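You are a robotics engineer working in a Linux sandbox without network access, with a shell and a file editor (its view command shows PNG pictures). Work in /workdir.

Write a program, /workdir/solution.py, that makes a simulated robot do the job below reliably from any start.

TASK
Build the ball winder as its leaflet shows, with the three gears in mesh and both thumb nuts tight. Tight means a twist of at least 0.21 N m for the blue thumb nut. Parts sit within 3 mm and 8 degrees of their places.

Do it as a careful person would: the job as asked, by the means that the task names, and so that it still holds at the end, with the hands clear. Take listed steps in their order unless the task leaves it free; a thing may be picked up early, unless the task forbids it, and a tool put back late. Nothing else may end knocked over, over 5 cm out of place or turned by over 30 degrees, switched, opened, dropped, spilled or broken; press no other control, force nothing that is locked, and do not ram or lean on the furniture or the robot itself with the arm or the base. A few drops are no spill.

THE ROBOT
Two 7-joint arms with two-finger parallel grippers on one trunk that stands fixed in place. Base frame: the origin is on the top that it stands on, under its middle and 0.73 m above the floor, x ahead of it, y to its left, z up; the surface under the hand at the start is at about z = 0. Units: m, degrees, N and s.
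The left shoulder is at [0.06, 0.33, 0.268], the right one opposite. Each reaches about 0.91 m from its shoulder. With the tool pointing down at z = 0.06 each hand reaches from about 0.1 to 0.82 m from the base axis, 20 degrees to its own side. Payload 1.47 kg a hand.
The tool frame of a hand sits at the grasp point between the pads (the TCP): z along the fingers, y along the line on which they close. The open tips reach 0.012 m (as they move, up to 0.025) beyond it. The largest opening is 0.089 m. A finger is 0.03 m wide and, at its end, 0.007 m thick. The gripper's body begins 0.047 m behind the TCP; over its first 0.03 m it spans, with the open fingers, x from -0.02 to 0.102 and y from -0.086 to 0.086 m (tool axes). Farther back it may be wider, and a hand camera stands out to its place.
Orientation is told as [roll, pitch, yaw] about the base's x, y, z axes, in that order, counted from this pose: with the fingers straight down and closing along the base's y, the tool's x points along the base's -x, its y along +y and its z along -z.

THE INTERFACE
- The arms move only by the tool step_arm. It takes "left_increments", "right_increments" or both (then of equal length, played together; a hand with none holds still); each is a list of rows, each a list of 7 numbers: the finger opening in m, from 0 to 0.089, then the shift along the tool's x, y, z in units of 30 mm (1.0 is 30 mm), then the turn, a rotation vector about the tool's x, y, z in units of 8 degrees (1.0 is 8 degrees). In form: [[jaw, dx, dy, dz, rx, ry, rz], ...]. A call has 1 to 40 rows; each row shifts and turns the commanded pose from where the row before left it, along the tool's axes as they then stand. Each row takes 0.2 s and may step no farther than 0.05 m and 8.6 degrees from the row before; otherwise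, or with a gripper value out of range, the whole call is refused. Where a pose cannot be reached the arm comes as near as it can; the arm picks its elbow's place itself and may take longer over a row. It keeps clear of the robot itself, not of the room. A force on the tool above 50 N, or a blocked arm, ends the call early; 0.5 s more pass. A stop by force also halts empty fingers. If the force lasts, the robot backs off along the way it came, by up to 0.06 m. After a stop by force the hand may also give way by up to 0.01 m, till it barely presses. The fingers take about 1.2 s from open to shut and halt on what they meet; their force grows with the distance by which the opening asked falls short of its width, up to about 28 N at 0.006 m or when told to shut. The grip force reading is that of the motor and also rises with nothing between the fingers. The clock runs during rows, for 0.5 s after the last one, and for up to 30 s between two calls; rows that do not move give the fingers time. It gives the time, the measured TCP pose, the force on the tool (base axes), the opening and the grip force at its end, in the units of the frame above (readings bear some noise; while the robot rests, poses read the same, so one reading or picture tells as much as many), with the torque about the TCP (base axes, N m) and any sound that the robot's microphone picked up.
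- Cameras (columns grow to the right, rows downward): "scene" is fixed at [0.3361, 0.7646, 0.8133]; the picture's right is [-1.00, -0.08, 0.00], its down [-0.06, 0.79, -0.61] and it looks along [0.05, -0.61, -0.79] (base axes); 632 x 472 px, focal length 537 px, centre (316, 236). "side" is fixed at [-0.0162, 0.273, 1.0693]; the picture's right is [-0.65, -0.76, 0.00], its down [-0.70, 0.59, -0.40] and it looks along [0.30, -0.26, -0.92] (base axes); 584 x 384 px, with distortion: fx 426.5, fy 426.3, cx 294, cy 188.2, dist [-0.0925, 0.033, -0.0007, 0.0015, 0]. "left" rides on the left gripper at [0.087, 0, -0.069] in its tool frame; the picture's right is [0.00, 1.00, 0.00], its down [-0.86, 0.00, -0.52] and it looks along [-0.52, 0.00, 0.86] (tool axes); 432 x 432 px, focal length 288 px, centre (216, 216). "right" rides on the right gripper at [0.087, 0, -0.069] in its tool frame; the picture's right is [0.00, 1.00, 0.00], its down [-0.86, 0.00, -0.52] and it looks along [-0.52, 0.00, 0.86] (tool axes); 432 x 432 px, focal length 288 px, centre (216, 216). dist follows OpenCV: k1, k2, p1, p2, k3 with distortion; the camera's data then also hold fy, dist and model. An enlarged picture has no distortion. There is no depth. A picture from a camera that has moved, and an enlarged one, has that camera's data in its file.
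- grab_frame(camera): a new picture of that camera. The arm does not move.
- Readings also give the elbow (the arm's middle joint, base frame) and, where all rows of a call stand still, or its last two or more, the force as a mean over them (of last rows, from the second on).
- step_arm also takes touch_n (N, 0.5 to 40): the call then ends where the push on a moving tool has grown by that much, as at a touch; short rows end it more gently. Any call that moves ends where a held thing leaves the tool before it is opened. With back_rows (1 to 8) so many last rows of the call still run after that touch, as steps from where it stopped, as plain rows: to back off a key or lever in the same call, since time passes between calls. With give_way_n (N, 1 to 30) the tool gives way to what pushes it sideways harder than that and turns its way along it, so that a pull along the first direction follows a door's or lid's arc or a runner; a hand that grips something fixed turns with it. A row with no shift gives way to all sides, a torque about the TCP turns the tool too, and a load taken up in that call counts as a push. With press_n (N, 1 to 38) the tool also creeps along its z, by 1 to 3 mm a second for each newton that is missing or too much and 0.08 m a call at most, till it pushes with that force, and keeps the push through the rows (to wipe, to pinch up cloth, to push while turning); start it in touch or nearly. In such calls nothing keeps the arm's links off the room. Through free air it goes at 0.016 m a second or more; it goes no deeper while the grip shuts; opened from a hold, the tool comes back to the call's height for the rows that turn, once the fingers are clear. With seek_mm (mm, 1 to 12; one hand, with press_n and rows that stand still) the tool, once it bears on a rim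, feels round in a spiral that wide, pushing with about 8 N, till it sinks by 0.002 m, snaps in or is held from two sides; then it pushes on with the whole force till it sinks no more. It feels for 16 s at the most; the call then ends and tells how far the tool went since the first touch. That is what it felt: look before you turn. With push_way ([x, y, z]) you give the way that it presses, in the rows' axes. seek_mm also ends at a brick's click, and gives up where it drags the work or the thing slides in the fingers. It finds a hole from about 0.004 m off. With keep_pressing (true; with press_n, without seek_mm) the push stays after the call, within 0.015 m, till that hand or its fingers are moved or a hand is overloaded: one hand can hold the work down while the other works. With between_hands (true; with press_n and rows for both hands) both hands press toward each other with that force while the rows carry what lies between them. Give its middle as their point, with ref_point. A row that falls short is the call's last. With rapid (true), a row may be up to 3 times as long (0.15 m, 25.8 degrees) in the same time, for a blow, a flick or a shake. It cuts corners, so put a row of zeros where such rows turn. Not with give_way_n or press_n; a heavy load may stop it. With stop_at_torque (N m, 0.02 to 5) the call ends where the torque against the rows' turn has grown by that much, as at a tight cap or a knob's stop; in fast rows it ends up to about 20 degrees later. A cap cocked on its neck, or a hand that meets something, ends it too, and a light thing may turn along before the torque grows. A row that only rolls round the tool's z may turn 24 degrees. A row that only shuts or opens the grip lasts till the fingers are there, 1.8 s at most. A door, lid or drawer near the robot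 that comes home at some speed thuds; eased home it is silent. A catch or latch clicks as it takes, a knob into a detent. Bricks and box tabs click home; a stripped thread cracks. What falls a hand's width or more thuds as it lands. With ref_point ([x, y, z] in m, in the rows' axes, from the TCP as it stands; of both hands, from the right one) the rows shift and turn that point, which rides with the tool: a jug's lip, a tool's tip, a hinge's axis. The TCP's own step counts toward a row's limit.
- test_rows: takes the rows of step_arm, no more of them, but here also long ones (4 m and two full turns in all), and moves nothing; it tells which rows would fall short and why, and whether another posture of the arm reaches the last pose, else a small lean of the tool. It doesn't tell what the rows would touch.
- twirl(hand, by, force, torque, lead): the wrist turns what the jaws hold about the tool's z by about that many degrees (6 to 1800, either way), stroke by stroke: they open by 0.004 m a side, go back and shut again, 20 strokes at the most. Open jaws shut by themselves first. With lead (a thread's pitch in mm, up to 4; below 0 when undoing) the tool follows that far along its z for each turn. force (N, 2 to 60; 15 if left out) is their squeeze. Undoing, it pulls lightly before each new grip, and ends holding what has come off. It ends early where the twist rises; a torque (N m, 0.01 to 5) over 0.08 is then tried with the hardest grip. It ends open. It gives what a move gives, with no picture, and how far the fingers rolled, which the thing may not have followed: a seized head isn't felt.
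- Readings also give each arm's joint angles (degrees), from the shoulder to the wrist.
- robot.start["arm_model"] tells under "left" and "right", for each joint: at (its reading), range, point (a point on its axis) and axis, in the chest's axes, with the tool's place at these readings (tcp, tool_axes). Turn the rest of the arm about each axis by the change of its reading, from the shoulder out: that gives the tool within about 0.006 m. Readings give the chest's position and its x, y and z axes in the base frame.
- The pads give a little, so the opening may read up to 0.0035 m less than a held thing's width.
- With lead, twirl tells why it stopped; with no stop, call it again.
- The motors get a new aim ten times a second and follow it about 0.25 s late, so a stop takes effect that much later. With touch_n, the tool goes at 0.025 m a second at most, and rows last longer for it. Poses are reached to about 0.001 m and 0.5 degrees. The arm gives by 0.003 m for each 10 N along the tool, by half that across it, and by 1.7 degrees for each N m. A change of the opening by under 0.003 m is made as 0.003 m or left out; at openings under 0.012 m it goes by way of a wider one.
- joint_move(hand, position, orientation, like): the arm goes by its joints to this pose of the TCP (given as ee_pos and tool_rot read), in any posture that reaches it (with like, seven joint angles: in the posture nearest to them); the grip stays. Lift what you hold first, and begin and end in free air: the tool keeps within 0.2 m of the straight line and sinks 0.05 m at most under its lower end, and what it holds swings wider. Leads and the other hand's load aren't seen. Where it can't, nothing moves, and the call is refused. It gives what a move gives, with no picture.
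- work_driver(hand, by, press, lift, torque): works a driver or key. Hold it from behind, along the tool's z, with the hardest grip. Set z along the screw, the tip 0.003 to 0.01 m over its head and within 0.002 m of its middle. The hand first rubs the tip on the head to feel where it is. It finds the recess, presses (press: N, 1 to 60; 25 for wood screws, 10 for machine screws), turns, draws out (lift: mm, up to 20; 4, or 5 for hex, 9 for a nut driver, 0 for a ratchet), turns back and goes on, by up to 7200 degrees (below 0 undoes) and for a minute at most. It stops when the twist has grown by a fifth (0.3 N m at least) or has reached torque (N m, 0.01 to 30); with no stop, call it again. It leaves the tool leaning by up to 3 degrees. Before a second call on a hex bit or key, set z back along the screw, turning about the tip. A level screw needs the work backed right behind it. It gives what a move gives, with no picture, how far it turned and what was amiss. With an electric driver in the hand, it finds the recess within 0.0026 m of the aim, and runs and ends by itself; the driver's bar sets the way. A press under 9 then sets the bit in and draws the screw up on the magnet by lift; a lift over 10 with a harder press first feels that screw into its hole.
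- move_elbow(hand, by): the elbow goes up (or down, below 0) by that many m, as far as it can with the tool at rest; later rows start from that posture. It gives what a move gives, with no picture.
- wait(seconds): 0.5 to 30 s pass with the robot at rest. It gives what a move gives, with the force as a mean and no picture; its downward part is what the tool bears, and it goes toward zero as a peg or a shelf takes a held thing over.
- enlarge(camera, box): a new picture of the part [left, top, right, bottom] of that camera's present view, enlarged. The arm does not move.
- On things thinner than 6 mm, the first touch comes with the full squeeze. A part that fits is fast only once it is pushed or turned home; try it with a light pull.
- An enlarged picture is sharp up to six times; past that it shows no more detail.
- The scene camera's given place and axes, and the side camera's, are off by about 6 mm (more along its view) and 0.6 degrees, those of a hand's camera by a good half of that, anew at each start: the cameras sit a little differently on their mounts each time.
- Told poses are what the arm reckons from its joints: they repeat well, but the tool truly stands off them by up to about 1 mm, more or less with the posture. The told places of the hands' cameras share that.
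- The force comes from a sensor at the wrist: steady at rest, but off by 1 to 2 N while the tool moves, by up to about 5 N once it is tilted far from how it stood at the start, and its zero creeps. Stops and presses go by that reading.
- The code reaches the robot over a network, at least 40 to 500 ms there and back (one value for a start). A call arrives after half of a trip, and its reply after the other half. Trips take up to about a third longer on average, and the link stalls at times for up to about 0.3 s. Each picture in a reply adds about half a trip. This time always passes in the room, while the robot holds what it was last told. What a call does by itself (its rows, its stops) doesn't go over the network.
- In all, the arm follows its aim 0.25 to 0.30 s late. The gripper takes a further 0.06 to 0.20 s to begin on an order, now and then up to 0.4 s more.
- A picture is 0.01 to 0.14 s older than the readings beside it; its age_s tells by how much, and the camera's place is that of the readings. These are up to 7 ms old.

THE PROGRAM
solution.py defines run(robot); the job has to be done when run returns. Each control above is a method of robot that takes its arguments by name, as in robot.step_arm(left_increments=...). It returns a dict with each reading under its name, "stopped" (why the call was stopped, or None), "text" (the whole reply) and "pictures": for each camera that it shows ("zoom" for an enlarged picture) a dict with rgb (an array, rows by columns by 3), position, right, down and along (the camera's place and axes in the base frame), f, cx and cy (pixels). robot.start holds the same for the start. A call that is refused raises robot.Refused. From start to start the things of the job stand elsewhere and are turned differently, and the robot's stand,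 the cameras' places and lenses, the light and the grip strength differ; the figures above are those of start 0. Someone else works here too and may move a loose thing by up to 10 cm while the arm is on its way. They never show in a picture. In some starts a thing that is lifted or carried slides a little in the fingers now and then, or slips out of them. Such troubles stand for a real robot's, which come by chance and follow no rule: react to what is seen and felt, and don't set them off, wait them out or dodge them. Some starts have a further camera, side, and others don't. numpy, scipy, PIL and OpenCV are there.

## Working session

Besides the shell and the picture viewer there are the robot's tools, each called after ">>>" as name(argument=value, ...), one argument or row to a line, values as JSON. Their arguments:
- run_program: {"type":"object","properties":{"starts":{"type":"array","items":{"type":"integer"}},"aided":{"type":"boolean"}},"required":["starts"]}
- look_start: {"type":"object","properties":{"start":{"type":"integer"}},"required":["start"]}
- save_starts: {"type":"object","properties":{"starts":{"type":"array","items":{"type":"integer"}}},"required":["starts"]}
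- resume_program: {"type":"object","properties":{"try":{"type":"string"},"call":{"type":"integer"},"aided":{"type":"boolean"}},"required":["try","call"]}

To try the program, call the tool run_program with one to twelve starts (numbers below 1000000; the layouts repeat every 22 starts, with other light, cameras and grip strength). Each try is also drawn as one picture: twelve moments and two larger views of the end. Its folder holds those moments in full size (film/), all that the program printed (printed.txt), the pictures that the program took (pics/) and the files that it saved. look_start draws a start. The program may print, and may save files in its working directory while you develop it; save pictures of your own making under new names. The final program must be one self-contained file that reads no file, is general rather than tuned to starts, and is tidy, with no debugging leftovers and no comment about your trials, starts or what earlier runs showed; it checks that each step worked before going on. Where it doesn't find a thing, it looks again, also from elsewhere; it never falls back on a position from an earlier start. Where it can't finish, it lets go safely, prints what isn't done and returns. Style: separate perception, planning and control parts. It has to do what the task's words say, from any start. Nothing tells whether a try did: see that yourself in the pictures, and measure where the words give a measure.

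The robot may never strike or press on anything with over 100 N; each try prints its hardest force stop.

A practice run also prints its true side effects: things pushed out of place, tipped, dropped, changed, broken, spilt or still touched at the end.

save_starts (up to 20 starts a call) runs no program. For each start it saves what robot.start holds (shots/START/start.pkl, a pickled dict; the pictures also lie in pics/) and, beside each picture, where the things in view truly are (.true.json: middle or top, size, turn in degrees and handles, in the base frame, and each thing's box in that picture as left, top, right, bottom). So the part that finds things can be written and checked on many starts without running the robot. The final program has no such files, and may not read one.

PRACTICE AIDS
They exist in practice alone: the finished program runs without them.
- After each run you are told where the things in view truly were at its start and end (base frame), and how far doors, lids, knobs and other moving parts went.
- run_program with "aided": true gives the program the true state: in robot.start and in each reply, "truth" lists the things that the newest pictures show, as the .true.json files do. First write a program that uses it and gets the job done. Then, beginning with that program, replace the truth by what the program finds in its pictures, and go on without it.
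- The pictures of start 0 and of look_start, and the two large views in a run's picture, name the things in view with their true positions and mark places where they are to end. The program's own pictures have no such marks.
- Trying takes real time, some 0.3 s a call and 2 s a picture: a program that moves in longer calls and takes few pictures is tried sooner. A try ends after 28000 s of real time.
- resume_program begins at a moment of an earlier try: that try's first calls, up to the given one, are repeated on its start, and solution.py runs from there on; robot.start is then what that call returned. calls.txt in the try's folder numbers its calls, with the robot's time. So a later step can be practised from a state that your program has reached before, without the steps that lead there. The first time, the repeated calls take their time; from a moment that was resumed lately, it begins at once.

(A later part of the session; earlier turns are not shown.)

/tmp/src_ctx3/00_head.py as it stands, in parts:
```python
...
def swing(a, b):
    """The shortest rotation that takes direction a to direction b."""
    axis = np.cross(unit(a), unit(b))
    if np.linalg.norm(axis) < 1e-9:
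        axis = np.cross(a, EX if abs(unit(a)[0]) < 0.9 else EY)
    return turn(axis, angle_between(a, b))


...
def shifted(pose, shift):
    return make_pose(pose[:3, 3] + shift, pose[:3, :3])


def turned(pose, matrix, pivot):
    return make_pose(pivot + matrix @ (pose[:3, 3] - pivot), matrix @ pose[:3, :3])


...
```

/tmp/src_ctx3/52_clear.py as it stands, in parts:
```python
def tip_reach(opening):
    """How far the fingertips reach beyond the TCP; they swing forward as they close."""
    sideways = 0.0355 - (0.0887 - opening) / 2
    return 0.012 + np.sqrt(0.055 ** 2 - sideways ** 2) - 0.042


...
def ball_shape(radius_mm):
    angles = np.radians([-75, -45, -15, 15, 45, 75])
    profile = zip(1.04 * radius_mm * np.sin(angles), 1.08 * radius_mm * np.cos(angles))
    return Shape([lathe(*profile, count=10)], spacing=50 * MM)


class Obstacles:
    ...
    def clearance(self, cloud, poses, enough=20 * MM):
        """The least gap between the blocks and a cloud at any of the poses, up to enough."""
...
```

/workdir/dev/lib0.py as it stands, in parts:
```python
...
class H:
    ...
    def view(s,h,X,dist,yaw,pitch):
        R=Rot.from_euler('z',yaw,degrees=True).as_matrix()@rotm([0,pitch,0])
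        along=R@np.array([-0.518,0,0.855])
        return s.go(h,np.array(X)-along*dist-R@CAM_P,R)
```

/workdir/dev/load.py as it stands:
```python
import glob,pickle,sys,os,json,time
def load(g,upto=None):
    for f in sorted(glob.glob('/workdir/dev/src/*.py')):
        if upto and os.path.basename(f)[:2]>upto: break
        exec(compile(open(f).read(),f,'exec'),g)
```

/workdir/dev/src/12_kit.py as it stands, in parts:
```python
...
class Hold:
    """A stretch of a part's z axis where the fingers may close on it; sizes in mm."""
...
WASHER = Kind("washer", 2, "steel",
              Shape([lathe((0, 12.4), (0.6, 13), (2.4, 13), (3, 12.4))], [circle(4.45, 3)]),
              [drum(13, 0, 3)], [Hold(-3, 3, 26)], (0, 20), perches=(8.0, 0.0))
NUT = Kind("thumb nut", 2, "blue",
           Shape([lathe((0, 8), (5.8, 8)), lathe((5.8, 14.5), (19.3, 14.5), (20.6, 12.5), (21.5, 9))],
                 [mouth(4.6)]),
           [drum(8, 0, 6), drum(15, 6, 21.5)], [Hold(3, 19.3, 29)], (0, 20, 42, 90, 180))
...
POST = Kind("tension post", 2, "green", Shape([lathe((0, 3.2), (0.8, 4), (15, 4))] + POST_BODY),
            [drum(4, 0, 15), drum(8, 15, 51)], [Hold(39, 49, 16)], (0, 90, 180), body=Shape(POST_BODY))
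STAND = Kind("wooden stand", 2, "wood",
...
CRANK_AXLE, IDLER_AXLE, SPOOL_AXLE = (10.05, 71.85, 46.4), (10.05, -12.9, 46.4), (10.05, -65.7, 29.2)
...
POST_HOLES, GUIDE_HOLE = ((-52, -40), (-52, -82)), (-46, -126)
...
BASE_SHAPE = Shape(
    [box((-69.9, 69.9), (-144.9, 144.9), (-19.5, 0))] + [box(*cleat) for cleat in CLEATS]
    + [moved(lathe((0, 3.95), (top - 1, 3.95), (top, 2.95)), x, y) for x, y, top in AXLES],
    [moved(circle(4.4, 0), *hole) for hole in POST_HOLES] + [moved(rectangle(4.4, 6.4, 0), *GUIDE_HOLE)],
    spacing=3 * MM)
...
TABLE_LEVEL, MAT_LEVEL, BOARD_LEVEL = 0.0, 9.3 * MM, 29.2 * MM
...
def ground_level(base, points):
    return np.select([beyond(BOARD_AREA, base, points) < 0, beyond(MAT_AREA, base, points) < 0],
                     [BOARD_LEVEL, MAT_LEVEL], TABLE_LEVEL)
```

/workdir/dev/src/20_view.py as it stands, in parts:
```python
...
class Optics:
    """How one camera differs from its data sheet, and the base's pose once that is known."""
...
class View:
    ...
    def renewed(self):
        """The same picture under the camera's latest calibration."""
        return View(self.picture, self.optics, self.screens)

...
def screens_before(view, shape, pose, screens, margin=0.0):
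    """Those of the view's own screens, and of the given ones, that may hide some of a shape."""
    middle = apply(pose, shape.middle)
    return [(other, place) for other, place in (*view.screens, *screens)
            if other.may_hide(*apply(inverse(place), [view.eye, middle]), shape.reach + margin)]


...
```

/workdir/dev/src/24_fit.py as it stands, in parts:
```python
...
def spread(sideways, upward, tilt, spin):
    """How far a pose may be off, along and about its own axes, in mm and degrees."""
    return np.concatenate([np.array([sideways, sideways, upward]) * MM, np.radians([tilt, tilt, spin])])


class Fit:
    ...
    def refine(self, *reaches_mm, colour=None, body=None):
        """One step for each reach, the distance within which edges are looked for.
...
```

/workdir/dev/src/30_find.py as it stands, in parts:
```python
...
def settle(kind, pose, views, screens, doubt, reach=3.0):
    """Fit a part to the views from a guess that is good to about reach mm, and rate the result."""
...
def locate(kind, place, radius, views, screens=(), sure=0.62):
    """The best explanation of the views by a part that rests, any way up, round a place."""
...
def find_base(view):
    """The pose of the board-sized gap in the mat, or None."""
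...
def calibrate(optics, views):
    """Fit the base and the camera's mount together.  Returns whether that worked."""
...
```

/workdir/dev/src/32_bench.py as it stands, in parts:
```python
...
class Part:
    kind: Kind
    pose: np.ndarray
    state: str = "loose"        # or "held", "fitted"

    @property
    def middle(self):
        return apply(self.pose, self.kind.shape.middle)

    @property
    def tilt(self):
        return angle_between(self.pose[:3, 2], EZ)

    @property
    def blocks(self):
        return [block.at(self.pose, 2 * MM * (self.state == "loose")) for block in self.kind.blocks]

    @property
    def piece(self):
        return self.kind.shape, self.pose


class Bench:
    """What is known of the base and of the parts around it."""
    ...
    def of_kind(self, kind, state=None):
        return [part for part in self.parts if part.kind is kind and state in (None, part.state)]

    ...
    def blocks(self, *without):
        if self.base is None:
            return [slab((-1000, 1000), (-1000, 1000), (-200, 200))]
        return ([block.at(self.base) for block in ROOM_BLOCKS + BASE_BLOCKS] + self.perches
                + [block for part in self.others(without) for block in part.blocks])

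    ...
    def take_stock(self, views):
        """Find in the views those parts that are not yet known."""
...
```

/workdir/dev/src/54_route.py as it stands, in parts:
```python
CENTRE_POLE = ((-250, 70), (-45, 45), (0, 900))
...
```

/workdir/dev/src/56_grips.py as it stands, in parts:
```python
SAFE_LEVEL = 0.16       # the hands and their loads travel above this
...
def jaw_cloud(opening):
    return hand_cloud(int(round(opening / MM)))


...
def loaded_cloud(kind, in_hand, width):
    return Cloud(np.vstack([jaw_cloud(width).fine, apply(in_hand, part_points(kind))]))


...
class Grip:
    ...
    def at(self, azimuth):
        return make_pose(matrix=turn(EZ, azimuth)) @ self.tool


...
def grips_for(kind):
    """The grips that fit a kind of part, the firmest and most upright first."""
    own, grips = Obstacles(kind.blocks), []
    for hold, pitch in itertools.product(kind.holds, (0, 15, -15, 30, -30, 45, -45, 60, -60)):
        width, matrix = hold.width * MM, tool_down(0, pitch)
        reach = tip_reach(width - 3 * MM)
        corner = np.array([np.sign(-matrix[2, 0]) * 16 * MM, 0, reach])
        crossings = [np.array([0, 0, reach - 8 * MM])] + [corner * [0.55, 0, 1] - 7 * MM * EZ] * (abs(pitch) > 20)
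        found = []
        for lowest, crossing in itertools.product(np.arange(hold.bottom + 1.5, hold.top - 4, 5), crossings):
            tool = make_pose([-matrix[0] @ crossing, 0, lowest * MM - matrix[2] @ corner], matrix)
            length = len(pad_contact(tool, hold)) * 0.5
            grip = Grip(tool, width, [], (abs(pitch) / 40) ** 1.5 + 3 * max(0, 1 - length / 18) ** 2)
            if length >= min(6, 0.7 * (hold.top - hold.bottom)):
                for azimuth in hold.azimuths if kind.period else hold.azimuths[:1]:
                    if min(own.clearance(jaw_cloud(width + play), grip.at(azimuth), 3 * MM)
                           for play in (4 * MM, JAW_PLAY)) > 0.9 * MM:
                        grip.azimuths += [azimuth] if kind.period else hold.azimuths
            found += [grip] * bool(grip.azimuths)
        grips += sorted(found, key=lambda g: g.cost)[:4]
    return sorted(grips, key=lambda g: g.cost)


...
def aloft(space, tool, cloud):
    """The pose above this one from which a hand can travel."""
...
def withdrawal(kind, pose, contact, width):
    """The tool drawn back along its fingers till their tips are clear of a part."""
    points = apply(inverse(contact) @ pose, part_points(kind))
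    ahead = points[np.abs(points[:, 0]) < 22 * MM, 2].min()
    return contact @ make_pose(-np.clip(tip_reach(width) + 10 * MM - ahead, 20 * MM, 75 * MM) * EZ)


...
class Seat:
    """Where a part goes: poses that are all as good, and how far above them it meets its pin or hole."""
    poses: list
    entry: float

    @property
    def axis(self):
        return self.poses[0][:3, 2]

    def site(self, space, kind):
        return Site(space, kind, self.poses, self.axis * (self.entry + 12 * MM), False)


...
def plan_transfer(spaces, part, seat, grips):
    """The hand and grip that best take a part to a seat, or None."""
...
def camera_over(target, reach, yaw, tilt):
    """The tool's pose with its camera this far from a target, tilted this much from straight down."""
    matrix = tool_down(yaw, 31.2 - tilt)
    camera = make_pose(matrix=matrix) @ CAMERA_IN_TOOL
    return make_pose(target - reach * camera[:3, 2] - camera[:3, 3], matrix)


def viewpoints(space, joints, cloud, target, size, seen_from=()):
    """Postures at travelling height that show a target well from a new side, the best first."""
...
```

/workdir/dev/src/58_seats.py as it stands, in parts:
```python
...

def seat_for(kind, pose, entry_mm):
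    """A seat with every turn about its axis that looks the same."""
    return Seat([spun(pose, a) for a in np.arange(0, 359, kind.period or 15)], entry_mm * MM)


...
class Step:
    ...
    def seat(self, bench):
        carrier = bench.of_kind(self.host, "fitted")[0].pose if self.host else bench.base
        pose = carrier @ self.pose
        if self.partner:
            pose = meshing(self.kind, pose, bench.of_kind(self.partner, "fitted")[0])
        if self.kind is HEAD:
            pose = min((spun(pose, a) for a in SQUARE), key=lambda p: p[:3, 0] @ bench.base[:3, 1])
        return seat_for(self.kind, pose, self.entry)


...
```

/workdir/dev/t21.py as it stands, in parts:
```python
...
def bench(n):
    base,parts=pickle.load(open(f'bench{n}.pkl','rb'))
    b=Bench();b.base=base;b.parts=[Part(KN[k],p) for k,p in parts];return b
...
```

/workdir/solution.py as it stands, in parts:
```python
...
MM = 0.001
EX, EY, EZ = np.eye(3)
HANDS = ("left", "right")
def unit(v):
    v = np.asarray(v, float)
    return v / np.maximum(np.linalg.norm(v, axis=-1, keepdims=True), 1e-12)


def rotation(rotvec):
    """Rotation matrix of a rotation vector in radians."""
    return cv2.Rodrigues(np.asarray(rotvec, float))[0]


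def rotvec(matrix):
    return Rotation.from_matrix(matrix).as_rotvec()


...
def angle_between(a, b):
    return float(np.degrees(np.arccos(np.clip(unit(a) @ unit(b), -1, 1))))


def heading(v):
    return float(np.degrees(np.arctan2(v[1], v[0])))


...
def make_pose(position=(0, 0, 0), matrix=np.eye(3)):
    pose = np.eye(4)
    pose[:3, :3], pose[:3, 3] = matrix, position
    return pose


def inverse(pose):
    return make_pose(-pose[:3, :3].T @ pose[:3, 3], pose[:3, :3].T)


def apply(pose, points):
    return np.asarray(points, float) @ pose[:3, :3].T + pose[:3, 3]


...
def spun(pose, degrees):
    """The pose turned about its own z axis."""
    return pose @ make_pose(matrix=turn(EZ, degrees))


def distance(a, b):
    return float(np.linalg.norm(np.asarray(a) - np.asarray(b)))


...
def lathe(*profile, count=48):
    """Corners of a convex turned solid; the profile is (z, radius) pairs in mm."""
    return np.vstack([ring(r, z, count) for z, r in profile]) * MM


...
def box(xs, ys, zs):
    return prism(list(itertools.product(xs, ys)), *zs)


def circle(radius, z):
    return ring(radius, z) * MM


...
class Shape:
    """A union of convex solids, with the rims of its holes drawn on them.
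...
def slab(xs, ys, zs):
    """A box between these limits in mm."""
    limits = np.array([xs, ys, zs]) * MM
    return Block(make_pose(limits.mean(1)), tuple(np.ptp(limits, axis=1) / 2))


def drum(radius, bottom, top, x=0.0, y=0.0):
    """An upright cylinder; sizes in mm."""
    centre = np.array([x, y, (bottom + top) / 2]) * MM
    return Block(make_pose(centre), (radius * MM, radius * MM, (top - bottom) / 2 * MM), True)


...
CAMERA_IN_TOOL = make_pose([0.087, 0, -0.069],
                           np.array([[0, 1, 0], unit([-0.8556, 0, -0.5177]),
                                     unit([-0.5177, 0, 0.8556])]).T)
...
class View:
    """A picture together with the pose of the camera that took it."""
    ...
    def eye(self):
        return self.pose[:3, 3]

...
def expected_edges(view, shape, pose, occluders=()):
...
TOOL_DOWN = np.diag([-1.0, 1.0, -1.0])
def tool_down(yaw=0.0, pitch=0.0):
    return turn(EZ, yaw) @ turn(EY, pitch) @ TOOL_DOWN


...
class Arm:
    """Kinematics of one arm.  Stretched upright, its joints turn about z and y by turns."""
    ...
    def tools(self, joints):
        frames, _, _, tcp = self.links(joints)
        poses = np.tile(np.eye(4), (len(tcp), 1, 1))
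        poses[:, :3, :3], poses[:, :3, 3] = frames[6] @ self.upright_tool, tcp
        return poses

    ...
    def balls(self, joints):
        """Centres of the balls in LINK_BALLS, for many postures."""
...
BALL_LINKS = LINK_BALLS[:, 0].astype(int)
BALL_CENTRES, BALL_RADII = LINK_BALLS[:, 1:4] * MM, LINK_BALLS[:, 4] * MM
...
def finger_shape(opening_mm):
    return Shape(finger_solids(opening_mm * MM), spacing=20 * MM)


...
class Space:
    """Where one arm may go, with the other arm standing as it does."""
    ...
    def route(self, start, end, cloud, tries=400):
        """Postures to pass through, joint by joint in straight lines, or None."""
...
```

View /workdir/v/a.png

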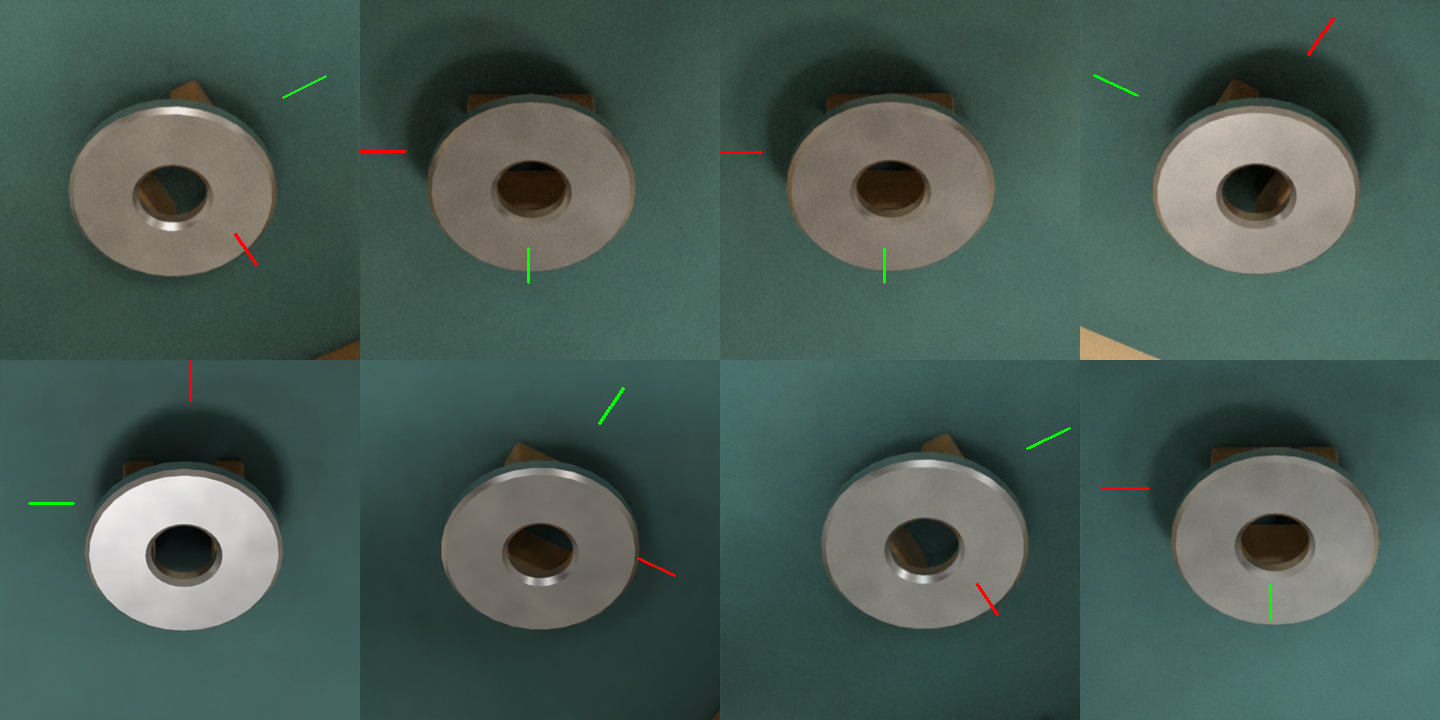

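```bash
cd /workdir/dev; python3 - <<'E'
p='src/56_grips.py'; s=open(p).read()
s=s.replace("if length >= min(6, 0.7 * (hold.top - hold.bottom)):","if length >= min(6, 0.6 * (hold.top - hold.bottom)):")
s=s.replace('''    poses: list
    entry: float

    @property
    def axis(self):
        return self.poses[0][:3, 2]
''','''    poses: list
    entry: float
    axis: np.ndarray
    host: Part = None
''')
open(p,'w').write(s)
p='src/12_kit.py'; s=open(p).read()
s=s.replace("[Hold(39, 49, 16)]","[Hold(36, 49, 16)]")
s=s.replace("[drum(13, 0, 3)], [Hold(-3, 3, 26)]","[drum(13, 0, 3)], [Hold(-3, 3, 26)]")
open(p,'w').write(s)
p='src/58_seats.py'; s=open(p).read()
s=s.replace('''def seat_for(kind, pose, entry_mm):
    """A seat with every turn about its axis that looks the same."""
    return Seat([spun(pose, a) for a in np.arange(0, 359, kind.period or 15)], entry_mm * MM)
''','''def look_alikes(kind, pose):
    """The pose with every turn about its axis that looks the same."""
    return [spun(pose, a) for a in np.arange(0, 359, kind.period or 15)]
''')
s=s.replace('''        carrier = bench.of_kind(self.host, "fitted")[0].pose if self.host else bench.base
        pose = carrier @ self.pose
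''','''        host = self.host and bench.of_kind(self.host, "fitted")[0]
        pose = (host.pose if host else bench.base) @ self.pose
''')
s=s.replace("return seat_for(self.kind, pose, self.entry)","return Seat(look_alikes(self.kind, pose), self.entry * MM, pose[:3, 2], host)")
open(p,'w').write(s)
p='src/32_bench.py'; s=open(p).read()
s=s.replace('''        if self.base is None:
            return [slab((-1000, 1000), (-1000, 1000), (-200, 200))]
''','''        if self.base is None:
            return []
''')
open(p,'w').write(s)
E
cat > src/70_hand.py <<'E'


# =============================================================================
# CONTROL
# =============================================================================

OPEN, SHUT = 0.089, 0.0
ROW_SECONDS = 0.2
FIXTURES = [(Shape([lathe((0, 66), (14, 66), count=16), lathe((0, 52), (270, 52), count=16)], spacing=0.05),
             make_pose([0.06, side * 0.33, 0])) for side in (1, -1)]
FIXTURES.append((Shape([box(*CENTRE_POLE)], spacing=0.2), np.eye(4)))


class Trouble(Exception):
    """A step did not go as planned."""


@dataclass
class Load:
    """A part between the fingers, with its pose in the tool's frame."""
    part: Part
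    in_hand: np.ndarray
    width: float


class Rig:
    """The robot with its latest readings, and the bench that it works at."""

    def __init__(self, robot):
        self.robot, self.readings = robot, dict(robot.start)
        self.bench = Bench()
        self.hands = {name: Hand(self, name) for name in HANDS}

    def call(self, control, **arguments):
        try:
            reply = getattr(self.robot, control)(**arguments)
        except self.robot.Refused as refusal:
            raise Trouble(f"{control} refused: {refusal}") from refusal
        if "left_ee_pos" in reply:
            self.readings = reply
        trace(control, arguments, reply)  #DBG
        return reply


class Hand:
    """One arm with its gripper and camera."""

    def __init__(self, rig, name):
        self.rig, self.name, self.bench = rig, name, rig.bench
        start = rig.robot.start
        self.arm = Arm(start["arm_model"][name], np.array(start["chest position"]))
        self.side = np.sign(self.arm.shoulder[1])
        self.optics = Optics()
        self.jaw, self.load = OPEN, None
        self.steady = True

    def reading(self, key):
        return np.array(self.rig.readings[f"{self.name}_{key}"], float)

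    @property
    def other(self):
        return next(hand for hand in self.rig.hands.values() if hand is not self)

    @property
    def tool(self):
        matrix = Rotation.from_euler("xyz", self.reading("tool_rot"), degrees=True).as_matrix()
        return make_pose(self.reading("ee_pos"), matrix @ TOOL_DOWN)

    @property
    def joints(self):
        return self.reading("joint angles")

    @property
    def opening(self):
        return float(self.reading("opening"))

    @property
    def force(self):
        return self.reading("contact_force")

    @property
    def cloud(self):
        load = self.load
        return loaded_cloud(load.part.kind, load.in_hand, load.width) if load else jaw_cloud(self.opening)

    @functools.cached_property
    def parking(self):
        """The posture in which this arm waits, out of the other's way."""
        tool = make_pose([0.3, 0.38 * self.side, 0.38], tool_down(0, 10))
        postures = self.arm.postures(tool)
        return postures[np.argmin((postures[:, [2, 4]] ** 2).sum(1))]

    def space(self, *without):
        """Where this hand may work once the other arm is parked."""
        return Space(self.arm, self.bench.blocks(*without), self.other.arm, self.other.parking)

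    def airspace(self):
        """Where this hand may travel: above all that could stand on the bench."""
        level = SAFE_LEVEL - (25 if self.bench.parts else 8) * MM
        blanket = slab((-1000, 1000), (-1000, 1000), (-200, level / MM))
        return Space(self.arm, self.bench.blocks() + [blanket], self.other.arm, self.other.joints)

    # ---- moves

    def step(self, rows, **options):
        self.steady = False
        return self.rig.call("step_arm", **{f"{self.name}_increments": rows}, **options)

    def row(self, shift=(0, 0, 0), spin=(0, 0, 0)):
        """A row of step_arm from a shift and a rotation vector along the tool's axes."""
        return [float(v) for v in (self.jaw, *(np.array(shift) / 0.03), *(np.degrees(spin) / 8))]

    def rows_to(self, goal, speed, turn_speed=30.0):
        """Rows for a straight move from the present pose, at these speeds per second."""
        start = self.tool
        shift, spin = goal[:3, 3] - start[:3, 3], rotvec(start[:3, :3].T @ goal[:3, :3])
        seconds = max(np.linalg.norm(shift) / speed, np.degrees(np.linalg.norm(spin)) / turn_speed)
        count = int(np.clip(np.ceil(seconds / ROW_SECONDS), 1, 36))
        return [self.row((start[:3, :3] @ rotation(spin * i / count)).T @ shift / count, spin / count)
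                for i in range(count)]

    def miss(self, goal):
        """How far the tool is from a pose, counting a turn by what it does 3 cm away."""
        return distance(self.tool[:3, 3], goal[:3, 3]) + 0.03 * np.linalg.norm(rotvec(self.tool[:3, :3].T @ goal[:3, :3]))

    def glide(self, goal, speed=0.1, within=3 * MM):
        """Go straight to a pose through free air."""
        for _ in range(3):
            reply = self.step(self.rows_to(goal, speed) + [self.row()] * 2 * (within < MM))
            if reply["stopped"]:
                raise Trouble(f"the {self.name} hand was stopped: {reply['stopped']}")
            if self.miss(goal) < within:
                return
        if self.miss(goal) > within + 2 * MM:
            raise Trouble(f"the {self.name} hand falls short of its goal")

    def feel(self, direction, steps, touch):
        """Go along a direction, a row for each step, till the push grows by touch newtons."""
        along = self.tool[:3, :3].T @ unit(direction)
        return self.step([self.row(along * step) for step in steps], touch_n=touch)["stopped"]

    def set_jaw(self, opening):
        self.jaw = min(opening, OPEN)
        self.step([self.row()])

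    def hop(self, joints):
        tool = self.arm.tools(joints)[0]
        angles = Rotation.from_matrix(tool[:3, :3] @ TOOL_DOWN).as_euler("xyz", degrees=True)
        self.steady = False
        return self.rig.call("joint_move", hand=self.name, position=tool[:3, 3].tolist(),
                             orientation=angles.tolist(), like=joints.tolist())["stopped"]

    def sweep(self, goal, most=60.0):
        """Go to a posture along a straight line of the joints, in hops of so many degrees at most."""
        start = self.joints
        count = int(np.abs(goal - start).max() / most) + 1
        for share in np.arange(1, count + 1) / count:
            try:
                stopped = self.hop(start + share * (goal - start))
            except Trouble:
                if most < 20:
                    raise
                return self.sweep(goal, most / 2)
            if stopped:
                raise Trouble(f"the {self.name} arm was stopped: {stopped}")

    def rise(self):
        """Go straight up to travelling height."""
        high = aloft(self.space(), self.tool, self.cloud)
        if self.miss(high) > 5 * MM:
            self.glide(high, within=10 * MM)

    def travel(self, posture):
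        if np.abs(posture - self.joints).max() > 1:
            path = self.airspace().route(self.joints, posture, self.cloud)
            if path is None:
                raise Trouble(f"no way for the {self.name} arm")
            for waypoint in path:
                self.sweep(waypoint)

    def park(self):
        if np.abs(self.parking - self.joints).max() > 8:
            self.travel(self.parking)

    # ---- pictures

    def screens(self):
        """The robot's own pieces that may stand before this hand's camera."""
        screens = [(finger_shape(int(self.opening / MM)), self.tool)] + FIXTURES
        for hand, links in ((self, BALL_LINKS < 5), (self.other, BALL_LINKS < 7)):
            screens += [(ball_shape(int(radius / MM)), make_pose(centre))
                        for centre, radius in zip(hand.arm.balls(hand.joints)[0, links], BALL_RADII[links])]
        return screens

    def come_to_rest(self):
        if not self.steady:
            self.rig.call("wait", seconds=0.6)
            self.steady = True

    def picture(self):
        self.come_to_rest()
        reply = self.rig.call("grab_frame", camera=self.name)
        return View(reply["pictures"][self.name], self.optics, self.screens())

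    def close_up(self, points, margin=8 * MM):
        """An enlarged picture that takes in these points and a margin round them."""
        self.come_to_rest()
        local = apply(inverse(self.tool @ CAMERA_IN_TOOL @ self.optics.mount_error), points)
        pixels = 216 + 288 * local[:, :2] / np.maximum(local[:, 2:], 0.01)
        low, high = np.clip(pixels.min(0), 0, 432), np.clip(pixels.max(0), 0, 432)
        side = int(max((high - low).max() + 2 * 288 * margin / max(local[:, 2].mean(), 0.01), 72))
        if side > 380:
            return self.picture()
        left, top = (int(v) for v in np.clip((low + high - side) / 2, 0, 432 - side))
        reply = self.rig.call("enlarge", camera=self.name, box=[left, top, left + side, top + side])
        return View(reply["pictures"]["zoom"], self.optics, self.screens())
E
cat > src/01_dbg.py <<'E'


LOG = []
CALLS = [0]
VERBOSE = [0]
SHOTS = []


def fmt(pose):
    z = pose[:3, 2]
    return '(%.2f %.2f %.2f) tilt %.2f@%.0f yaw %.1f' % (*(pose[:3, 3] * 1000), angle_between(z, EZ), heading(z), heading(pose[:3, 0]))


def mm(v):
    return '[' + ' '.join('%.2f' % (x * 1000) for x in np.ravel(v)) + ']'


def note(*words):
    with open('notes.txt', 'a') as f:
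        print('#%d' % CALLS[0], *words, file=f)


def trace(control, arguments, reply):
    CALLS[0] += 1
    if control in ('grab_frame', 'enlarge') or 'left_ee_pos' not in reply:
        return
    h = arguments.get('hand') or ('left' if 'left_increments' in arguments else 'right' if 'right_increments' in arguments else VERBOSE[0] or 'left')
    VERBOSE[0] = h
    with open('trace.txt', 'a') as f:
        opts = {k: v for k, v in arguments.items() if 'increments' not in k and k not in ('like', 'position', 'orientation', 'hand')}
        print('#%d' % CALLS[0], '%.1f' % reply['t'], control, h, len(arguments.get(h + '_increments', [])), opts, mm(reply[h + '_ee_pos']), reply[h + '_tool_rot'], 'F', reply[h + '_contact_force'],
              'M', reply[h + '_moment'], 'jaw', reply[h + '_opening'], reply[h + '_grip_force'], reply['stopped'], reply.get('sound') or '', file=f)
        if control == 'twirl' or 'seek_mm' in arguments or 'press_n' in arguments or 'heard' in reply['text'] or 'sound' in reply['text']:
            print('   TEXT', ' | '.join(l for l in reply['text'].split('\n') if not l.startswith(('left_', 'right_', 'chest', 't:'))), file=f)


def show(view, items, label, screens=()):
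    im = cv2.resize(view.rgb[..., ::-1], None, fx=1.5, fy=1.5, interpolation=cv2.INTER_CUBIC).copy()
    for shape, pose in items:
        e = expected_edges(view, shape, pose, screens_before(view, shape, pose, screens))
        for p, o in zip(e.pixels, e.outline):
            cv2.circle(im, tuple((((p + 0.5) * 1.5 - 0.5) * 16).round().astype(int).tolist()), 12, (255, 0, 255) if o else (255, 80, 0), -1, cv2.LINE_AA, 4)
    cv2.putText(im, '#%d %s' % (CALLS[0], label), (3, 18), 0, 0.6, (0, 255, 255), 1)
    cv2.imwrite('o%04d_%s.jpg' % (CALLS[0], label.split()[0]), im)
E
cat > build.py <<'E'
import glob,sys,os,re
final='--final' in sys.argv
files=[f for f in sorted(glob.glob('/workdir/dev/src/*.py')) if not (final and 'dbg' in f)]
s=''.join(open(f).read() for f in files)
if final: s=''.join(l for l in s.splitlines(True) if not l.rstrip().endswith('#DBG'))
for extra in sys.argv[1:]:
    if extra!='--final': s+='\n\n'+open(extra).read()
compile(s,'solution.py','exec')
open('/workdir/solution.py','w').write(s)
E
ls /workdir/runs/010_start112 | head -20; head -c 600 /workdir/runs/010_start112/calls.txt
```

```text
calls.txt
data.pkl
film
film.png
pics
printed.txt
solution.py
1 1.9 s joint_move
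2 3.8 s joint_move
3 5.7 s joint_move
4 7.6 s joint_move
5 9.5 s joint_move
6 11.4 s joint_move
7 12.7 s wait
8 14.4 s joint_move
9 15.7 s wait
10 17.7 s joint_move
11 19.6 s joint_move
12 21.5 s joint_move
13 23.4 s joint_move
14 25.2 s joint_move
15 27.1 s joint_move
16 28.5 s wait
17 28.7 s grab_frame
18 30.1 s joint_move
19 31.4 s wait
20 31.6 s grab_frame
21 31.9 s enlarge
22 33.8 s joint_move
23 35.4 s joint_move
24 36.7 s wait
25 36.9 s grab_frame
26 37.2 s enlarge
27 39.2 s joint_move
28 41.3 s joint_move
29 42.6 s wait
30 42.9 s grab_frame
31 43.1 s enlarge
32 44.7 
```

```bash
cd /workdir/dev; cat t18.py; ls /workdir/runs/010_start112/pics | head -8; cat /workdir/runs/010_start112/pics/017*.json; df -h /workdir | tail -1; python3 - <<'E'
import pickle,numpy as np
cal=pickle.load(open('cal.pkl','rb'))
for n in (109,120,131,119,123,130,112,121): print(n,np.round((cal[n,'left'][1]-cal[n,'right'][1])[:3,3]*1000,2),np.round(np.degrees(cal[n,'left'][1][1,0]),2),np.round(np.degrees(cal[n,'right'][1][1,0]),2),np.round(cal[n,'right'][1][:3,3]*1000,2))
S=pickle.load(open('/workdir/shots/0/start.pkl','rb'));print(S.keys())
E
```

```text
from load import *; load(globals()); exec(open('dbg.py').read())
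cal=pickle.load(open('cal.pkl','rb'))
for n in [int(a) for a in sys.argv[1:]]:
    log,truth,*_=dataset(n)
    for h in HANDS:
        t=time.time();O=Optics()
        L=[l for l in log if l['hand']==h and l['name'] in('first','base','holes')]
        V=[View(l['pic'],O,scr(l)) for l in L]
        O.base=find_base(V[0]);a=fmt(inverse(cal[n,h][1])@O.base)
        ok=calibrate(O,V)
        print(n,h,a,ok,fmt(inverse(cal[n,h][1])@O.base),'%.1fs'%(time.time()-t))
000_left.json
000_left.png
000_right.json
000_right.png
000_scene.json
000_scene.png
000_side.json
000_side.png
/dev/vda        252G  2.3G   79G   3% /
109 [ 0.11 -0.27 -0.68] -0.04 -0.09 [344.87 -10.24  29.09]
120 [0.28 0.13 0.4 ] 0.05 -0.04 [344.52 -58.96  29.34]
131 [-0.49 -0.09 -0.4 ] -0.04 -0.04 [344.65  -9.65  29.14]
119 [-0.22  0.74  0.16] 0.14 -0.05 [295.3   89.6   29.02]
123 [-0.19  0.29 -0.76] -0.04 -0.09 [343.59  39.83  29.13]
130 [ 0.54 -0.1   0.49] 0.09 0.02 [344.56  89.57  29.18]
112 [-0.43 -0.63  0.24] -0.02 0.03 [344.78  39.34  29.12]
121 [-0.02 -0.03  0.48] 0.06 -0.08 [345.04  40.54  28.6 ]
dict_keys(['stopped', 'text', 't', 'left_ee_pos', 'left_tool_rot', 'left_contact_force', 'left_moment', 'left_opening', 'left_grip_force', 'left_joint angles', 'left_elbow', 'right_ee_pos', 'right_tool_rot', 'right_contact_force', 'right_moment', 'right_opening', 'right_grip_force', 'right_joint angles', 'right_elbow', 'chest position', 'chest axes', 'pictures', 'arm_model'])cat: '/workdir/runs/010_start112/pics/017*.json': No such file or directory
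```

```bash
cd /workdir/dev; ls /workdir/runs/010_start112/pics | sed -n 9,16p; cat > src/72_look.py <<'E'


BASE_VIEWS = ((0.27, 0, 0), (0.26, -60, 35), (0.26, 60, 35), (0.27, 0, 50))     # reach, yaw, tilt
SURVEY_VIEWS = ([(-0.055, y, 0) for y in (0.09, 0.27, 0.44)]                    # x and y from the base, tilt
                + [(0.155, y, 18) for y in (0.44, 0.27, 0.09)])


def try_travel(hand, postures):
    """Go to the first of some postures that can be reached.  Returns whether one could."""
    for posture in postures:
        try:
            hand.travel(posture)
            return True
        except Trouble as trouble:
            note('try_travel', trouble)  #DBG
            if hand.load:
                raise
    return False


def look_from(hand, tool):
    space = hand.airspace()
    return (space.obstacles.clearance(hand.cloud, tool) > 2 * MM
            and try_travel(hand, space.postures(tool, hand.joints)[0][:20:8]))


def find_bearings(hand):
    """Find the base, and calibrate the hand's camera on it.  Returns the pictures taken."""
    optics = hand.optics
    for x, y in ((0.36, 0.1), (0.33, -0.05), (0.4, 0.3), (0.45, 0.0)):
        if not look_from(hand, camera_over([x, y * hand.side, 0], 0.45, 0, 0)):
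            continue
        views = [hand.picture()]
        optics.base = find_base(views[0])
        if optics.base is None:
            continue
        if hand.bench.base is None:
            hand.bench.base = optics.base
        features = apply(optics.base, np.array([(*POST_HOLES[0], 0), (*GUIDE_HOLE, 0), IDLER_AXLE, SPOOL_AXLE]) * MM)
        for reach, yaw, tilt in BASE_VIEWS:
            if look_from(hand, camera_over(apply(optics.base, [0.005, -0.01, 0.011]), reach, yaw * hand.side, tilt)):
                views += [hand.picture(), hand.close_up(features, 20 * MM)]
        if len(views) >= 7 and calibrate(optics, views):
            note('calibrated', hand.name, fmt(optics.base), fmt(optics.mount_error))  #DBG
            return [view.renewed() for view in views if view.f == views[0].f]
    raise Trouble(f"the {hand.name} camera does not find the base")


def survey(hand, shift=(0.0, 0.0)):
    """Pictures of this hand's half of the bench."""
    views = []
    for x, y, tilt in SURVEY_VIEWS:
        target = hand.optics.base[:3, 3] * [1, 1, 0] + [x + shift[0], (y + shift[1]) * hand.side, 0]
        if look_from(hand, camera_over(target, 0.33, 0, tilt)):
            views.append(hand.picture())
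    return views


def look_around(hand, target, size, count, views=(), without=(), close=True):
    """Add pictures of a place from new sides."""
    views = list(views)
    for _ in range(count):
        postures = viewpoints(hand.space(*without), hand.joints, hand.cloud, target, size, [v.eye for v in views])
        if try_travel(hand, postures[:3]):
            views.append(hand.close_up(target[None], size + 8 * MM) if close else hand.picture())
    return views


def outline_of(part):
    return apply(part.pose, part.kind.shape.corners)


def stood_flat(hand, kind, pose):
    """The pose made exactly upright on the ground, or None if it does not stand so."""
    ground = ground_level(hand.bench.base, pose[:3, 3]) + hand.optics.base[2, 3] - BOARD_LEVEL
    level = min((ground + perch * MM for perch in kind.perches), key=lambda z: abs(z - pose[2, 3]))
    if angle_between(pose[:3, 2], EZ) > 3 or abs(level - pose[2, 3]) > 2 * MM:
        return None
    upright = turned(pose, swing(pose[:3, 2], EZ), apply(pose, kind.shape.middle))
    return shifted(upright, (level - upright[2, 3]) * EZ)


def remeasure(hand, part, views):
    """Fit a loose part anew, as the last of the views shows it.  Returns whether it is where it was thought."""
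    kind, screens = part.kind, hand.bench.screens(part)
    flat = stood_flat(hand, kind, part.pose) is not None
    found = settle(kind, part.pose, views, screens, spread(3, 0.5, 3, 6) if flat else spread(2, 1.5, 3, 4))
    note('remeasure', kind.name, len(views), 'score %.2f support %.2f' % (found.score, found.support), fmt(part.pose), '->', fmt(found.pose))  #DBG
    if found.score < FAIR_SCORE or found.support < 0.5:
        show(views[-1], [(kind.shape, found.pose)], 'unsure ' + kind.name, screens)  #DBG
        return False
    upright = stood_flat(hand, kind, found.pose)
    doubt = spread(1, 0.01, 0.01, 2) if upright is not None else spread(0.5, 0.5, 0.7, 1)
    part.pose = settle(kind, found.pose if upright is None else upright, views[-1:], screens, doubt, 1).pose
    note('   final', fmt(part.pose))  #DBG
    show(views[-1], [part.piece], 'loose ' + kind.name, screens)  #DBG
    return True


def study(hand, part, views):
    """Measure a loose part from several sides.  Returns whether it was seen."""
    kind, screens = part.kind, hand.bench.screens(part)
    views = look_around(hand, part.middle, kind.shape.reach, 3 - len(views), views, [part])
    found = settle(kind, part.pose, views, screens, spread(4, 4, 8, 10))
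    if found.score < 0.6 and len(views) > 1:
        found = max(found, locate(kind, part.middle, 12 * MM, views, screens), key=lambda s: s.score)
    note('study', kind.name, len(views), 'score %.2f support %.2f' % (found.score, found.support), fmt(part.pose), '->', fmt(found.pose))  #DBG
    for i, v in enumerate(views): show(v, [(kind.shape, found.pose)], 'study%d %s' % (i, kind.name), screens)  #DBG
    if found.score > FAIR_SCORE and found.support > 0.45:
        part.pose, part.views = found.pose, views
        return True
    return False


def measure_load(hand):
    """Find how the part now sits in the fingers.  Returns how far it has slid since it was gripped."""
    load, kind = hand.load, hand.load.part.kind
    tool = hand.tool
    view = hand.close_up(apply(tool @ load.in_hand, kind.shape.corners), 6 * MM)
    pads = tool @ make_pose([0, 0, tip_reach(load.width) - 8 * MM])
    doubt = np.array([0.5 * MM, 0.5 * MM, 2 * MM, *np.radians([0.7, 3, 1.5 if kind.period else 0.3])])
    fit = Fit(kind.shape, tool @ load.in_hand, [view], doubt, frame=pads, wobble=0).refine(2, 1.5, 1, 0.7, 0.5, 0.5)
    note('in hand', kind.name, 'support %.2f' % fit.support, mm(fit.values[:3]), np.round(np.degrees(fit.values[3:6]), 2), 'sd', mm(fit.errors[:3]), np.round(np.degrees(fit.errors[3:6]), 2))  #DBG
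    show(view, [(kind.shape, fit.pose)], 'held ' + kind.name)  #DBG
    if fit.support > 0.4:
        load.in_hand = inverse(tool) @ fit.pose


def sight_seat(hand, seat):
    """How a seat seems shifted from where the hand now stands."""
    bench, load = hand.bench, hand.load
    view = hand.picture()
    screens = [(load.part.kind.shape, hand.tool @ load.in_hand)]
    screens += [part.piece for part in bench.parts if part.state == "loose"]
    riders = [part.piece for part in bench.parts if part.state == "fitted"]
    fit = Fit(BASE_SHAPE, bench.base, [view], spread(1, 0.7, 0.01, 0.1), screens, riders=riders, wobble=0,
              frame=seat.poses[0] @ make_pose(matrix=seat.poses[0][:3, :3].T))
    fit.refine(2, 1.5, 1, 0.7, 0.5)
    note('sight', 'support %.2f' % fit.support, mm(fit.values[:3]), 'sd', mm(fit.errors[:3]))  #DBG
    show(view, [(s, fit.motion @ p) for s, p in fit.pieces], 'sight', screens + fit.pieces)  #DBG
    return fit.motion if fit.support > 0.3 else np.eye(4)


def check_seated(hand, part):
    """Look at a part that has been set in, and note how it is turned.  Returns whether it sits right."""
    kind, screens = part.kind, hand.bench.screens(part)
    view = hand.close_up(outline_of(part))
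    found = settle(kind, part.pose, [view], screens, spread(1, 1, 1.5, 5), 1.5)
    note('seated', kind.name, 'score %.2f support %.2f' % (found.score, found.support), fmt(inverse(part.pose) @ found.pose))  #DBG
    show(view, [(kind.shape, found.pose)], 'seated ' + kind.name, screens)  #DBG
    off = inverse(part.pose) @ found.pose
    if found.support < 0.35 or np.linalg.norm(off[:3, 3]) > 2.5 * MM or angle_between(off[:3, 2], EZ) > 5:
        return False
    part.pose = spun(part.pose, heading(off[:3, 0]) * bool(kind.period))
    return True
E
cat > src/74_handle.py <<'E'


def paces(*stretches):
    """Row lengths for stretches of (length, longest row), at most 40 in all."""
    steps = []
    for length, pace in stretches:
        if length > 0.05 * MM:
            count = int(np.ceil(length / pace))
            steps += [length / count] * count
    return steps[:40]


def take(hand, part, transfer):
    """From the high pose of a transfer: close in on a part, grip it and lift it."""
    bench, kind, visit = hand.bench, part.kind, transfer.pick
    hand.glide(visit.near, within=2 * MM)
    remeasure(hand, part, part.views + [hand.close_up(outline_of(part))])
    contact = part.pose @ transfer.in_part
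    hand.glide(contact @ inverse(visit.contact) @ visit.near, within=0.5 * MM)
    way = contact[:3, 3] - hand.tool[:3, 3]
    length = np.linalg.norm(way)
    hand.feel(way, paces((length, 4 * MM)), 6)
    if hand.miss(contact) > 2.5 * MM:
        hand.glide(visit.near)
        raise Trouble(f"the fingers met something at the {kind.name}")
    hand.glide(contact, within=0.5 * MM) if hand.miss(contact) > 0.6 * MM else None
    in_hand = inverse(hand.tool) @ part.pose
    hand.set_jaw(SHUT)
    note('gripped', kind.name, 'opening %.1f of %.1f' % (hand.opening / MM, transfer.width / MM), fmt(in_hand))  #DBG
    if not -4.5 * MM < hand.opening - transfer.width < 2 * MM:
        hand.set_jaw(transfer.width + JAW_PLAY)
        hand.glide(visit.near)
        raise Trouble(f"the fingers did not close on the {kind.name}")
    if len(kind.perches) > 1 or kind.perches[0]:
        bench.perches.append(slab((-9, 9), (-9, 9), (-8, 0)).at(part.pose))
    part.state, hand.load = "held", Load(part, in_hand, transfer.width)
    hand.glide(shifted(hand.tool, 30 * MM * EZ), 0.06)
    measure_load(hand)
    hand.rise()


def height_over(hand, pose, axis):
    return float(((hand.tool @ hand.load.in_hand)[:3, 3] - pose[:3, 3]) @ axis)


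def bring_over(hand, seat):
    """Carry the load to just above its seat and line it up.  Returns the pose that it is to have."""
    load, kind = hand.load, hand.load.part.kind
    visit = seat.site(hand.space(), kind).visit(inverse(load.in_hand), load.width)
    if visit is None:
        raise Trouble(f"no way to set the {kind.name} in as it is held")
    hand.travel(visit.posture)
    hand.glide(visit.near, within=1 * MM)
    measure_load(hand)
    goal = sight_seat(hand, seat) @ visit.part_pose
    if not kind.period:
        held = hand.tool @ load.in_hand
        goal = make_pose(goal[:3, 3], swing(held[:3, 2], goal[:3, 2]) @ held[:3, :3])
    return goal


def slide_on(hand, goal, seat, stop_short=0.0):
    """Set the load on its pin or into its hole and slide it home.  Returns the height left."""
    axis = seat.axis
    hand.glide(shifted(goal, (seat.entry + 3 * MM) * axis) @ inverse(hand.load.in_hand), 0.04, within=0.25 * MM)
    note('lined up', fmt(inverse(goal) @ hand.tool @ hand.load.in_hand), 'F', hand.force)  #DBG
    rest = hand.force
    shaft = max(0, seat.entry - 7 * MM)
    hand.feel(-axis, paces((min(6 * MM, seat.entry), 1 * MM), (shaft, 3 * MM), (6 * MM - stop_short, 1 * MM)), 6)
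    note('slid', fmt(inverse(goal) @ hand.tool @ hand.load.in_hand), 'dF', hand.force - rest, hand.rig.readings['stopped'])  #DBG
    return height_over(hand, goal, axis)


def let_go(hand, pose):
    """Open the fingers, with the part at this pose, and draw them back and up."""
    load, tool = hand.load, hand.tool
    hand.set_jaw(load.width + JAW_PLAY)
    hand.load, load.part.pose = None, pose
    hand.glide(withdrawal(load.part.kind, pose, tool, load.width), 0.06)


def screw_down(hand, goal, seat):
    for _ in range(3):
        reply = hand.rig.call("twirl", hand=hand.name, by=1800, lead=1.25, torque=0.3)
        note('twirl', fmt(inverse(goal) @ hand.tool @ hand.load.in_hand), reply['stopped'])  #DBG
        if reply["stopped"]:
            break
E
cat > src/80_job.py <<'E'


# =============================================================================
# JOB
# =============================================================================

class Job:
    def __init__(self, robot):
        self.rig = Rig(robot)
        self.bench, self.hands = self.rig.bench, self.rig.hands

    def get_ready(self):
        for hand in self.hands.values():
            hand.park()
        views = []
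        for hand in self.hands.values():
            views += find_bearings(hand) + survey(hand)
            hand.park()
        self.bench.base = hand.optics.base
        self.bench.take_stock(views)
        for kind, s, al in LOG: note('stock', kind.name, '%.2f' % s.score, fmt(s.pose), al)  #DBG

    def plan(self, part, seat):
        spaces = {name: hand.space(part) for name, hand in self.hands.items()}
        grips = grips_for(part.kind)
        if part.kind is NUT:
            grips = [g for g in grips if g.tool[2, 2] < -0.999]
        return plan_transfer(spaces, part, seat, grips)

    def fetch(self, step):
        seat = step.seat(self.bench)
        plans = [(self.plan(part, seat), part) for part in self.bench.of_kind(step.kind, "loose")]
        transfer, part = min(plans, key=lambda plan: plan[0].cost if plan[0] else NEVER)
        for _ in range(3):
            if transfer is None:
                raise Trouble(f"no way to take the {step.kind.name}")
            hand = self.hands[transfer.hand]
            note('plan', step.title, hand.name, 'cost %.1f' % transfer.cost, fmt(transfer.in_part))  #DBG
            hand.other.park()
            hand.travel(transfer.pick.posture)
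            hand.set_jaw(transfer.width + JAW_PLAY)
            views = [hand.close_up(outline_of(part))]
            if remeasure(hand, part, part.views + views) and (part.views or part.tilt < 0.1):
                part.views += views
                take(hand, part, transfer)
                return hand, part
            if not study(hand, part, views):
                raise Trouble(f"the {step.kind.name} is not where it was")
            transfer = self.plan(part, seat)

    def carry_out(self, step):
        note('=====', step.title)  #DBG
        hand, part = self.fetch(step)
        seat = step.seat(self.bench)
        goal = bring_over(hand, seat)
        left = slide_on(hand, goal, seat, 2 * MM * (step.kind is WASHER))
        if step.kind is NUT:
            screw_down(hand, goal, seat)
        elif left > 1.5 * MM:
            raise Trouble(f"the {step.kind.name} stopped {left / MM:.1f} mm short")
        nominal = min(seat.poses, key=lambda pose: np.linalg.norm(pose - goal))
        let_go(hand, nominal)
        part.state = "fitted"
        hand.rise()
        check_seated(hand, part)


def run(robot):
    job = Job(robot)
    job.get_ready()
    for step in STEPS:
        try:
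            job.carry_out(step)
        except Trouble as trouble:
            print(f"Not done: {step.title}: {trouble}")
            return
E
python3 - <<'E'
p='src/32_bench.py'; s=open(p).read()
s=s.replace('''    state: str = "loose"        # or "held", "fitted"
''','''    state: str = "loose"        # or "held", "fitted"
    views: list = field(default_factory=list)   # close-ups of it as it lies now
''')
open(p,'w').write(s)
p='src/01_dbg.py'; s=open(p).read()
s=s.replace('''    CALLS[0] += 1
''','''    CALLS[0] += 1
    import pickle
    with open('replies.pkl', 'ab') as f:
        pickle.dump((control, arguments, dict(reply, text=reply['text'][-600:], pictures={k: dict(p, rgb=cv2.imencode('.png', p['rgb'])[1]) for k, p in reply.get('pictures', {}).items()})), f)
''')
open(p,'w').write(s)
p='src/70_hand.py'; s=open(p).read()
s=s.replace('''        self.bench = Bench()
''','''        self.bench = Bench()
        trace('start', {}, robot.start); CALLS[0] = 0  #DBG
''')
s=s.replace('''            raise Trouble(f"{control} refused''','''            trace('refused', arguments, dict(text=str(refusal))); CALLS[0] -= 1; note('REFUSED', control, refusal)  #DBG
            raise Trouble(f"{control} refused''')
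open(p,'w').write(s)
E
python3 build.py && cd /workdir && python3 -c "import solution"
```

```text
022_right.json
022_right.png
025_right.json
025_right.png
026_zoom.json
026_zoom.png
031_right.json
031_right.png
```

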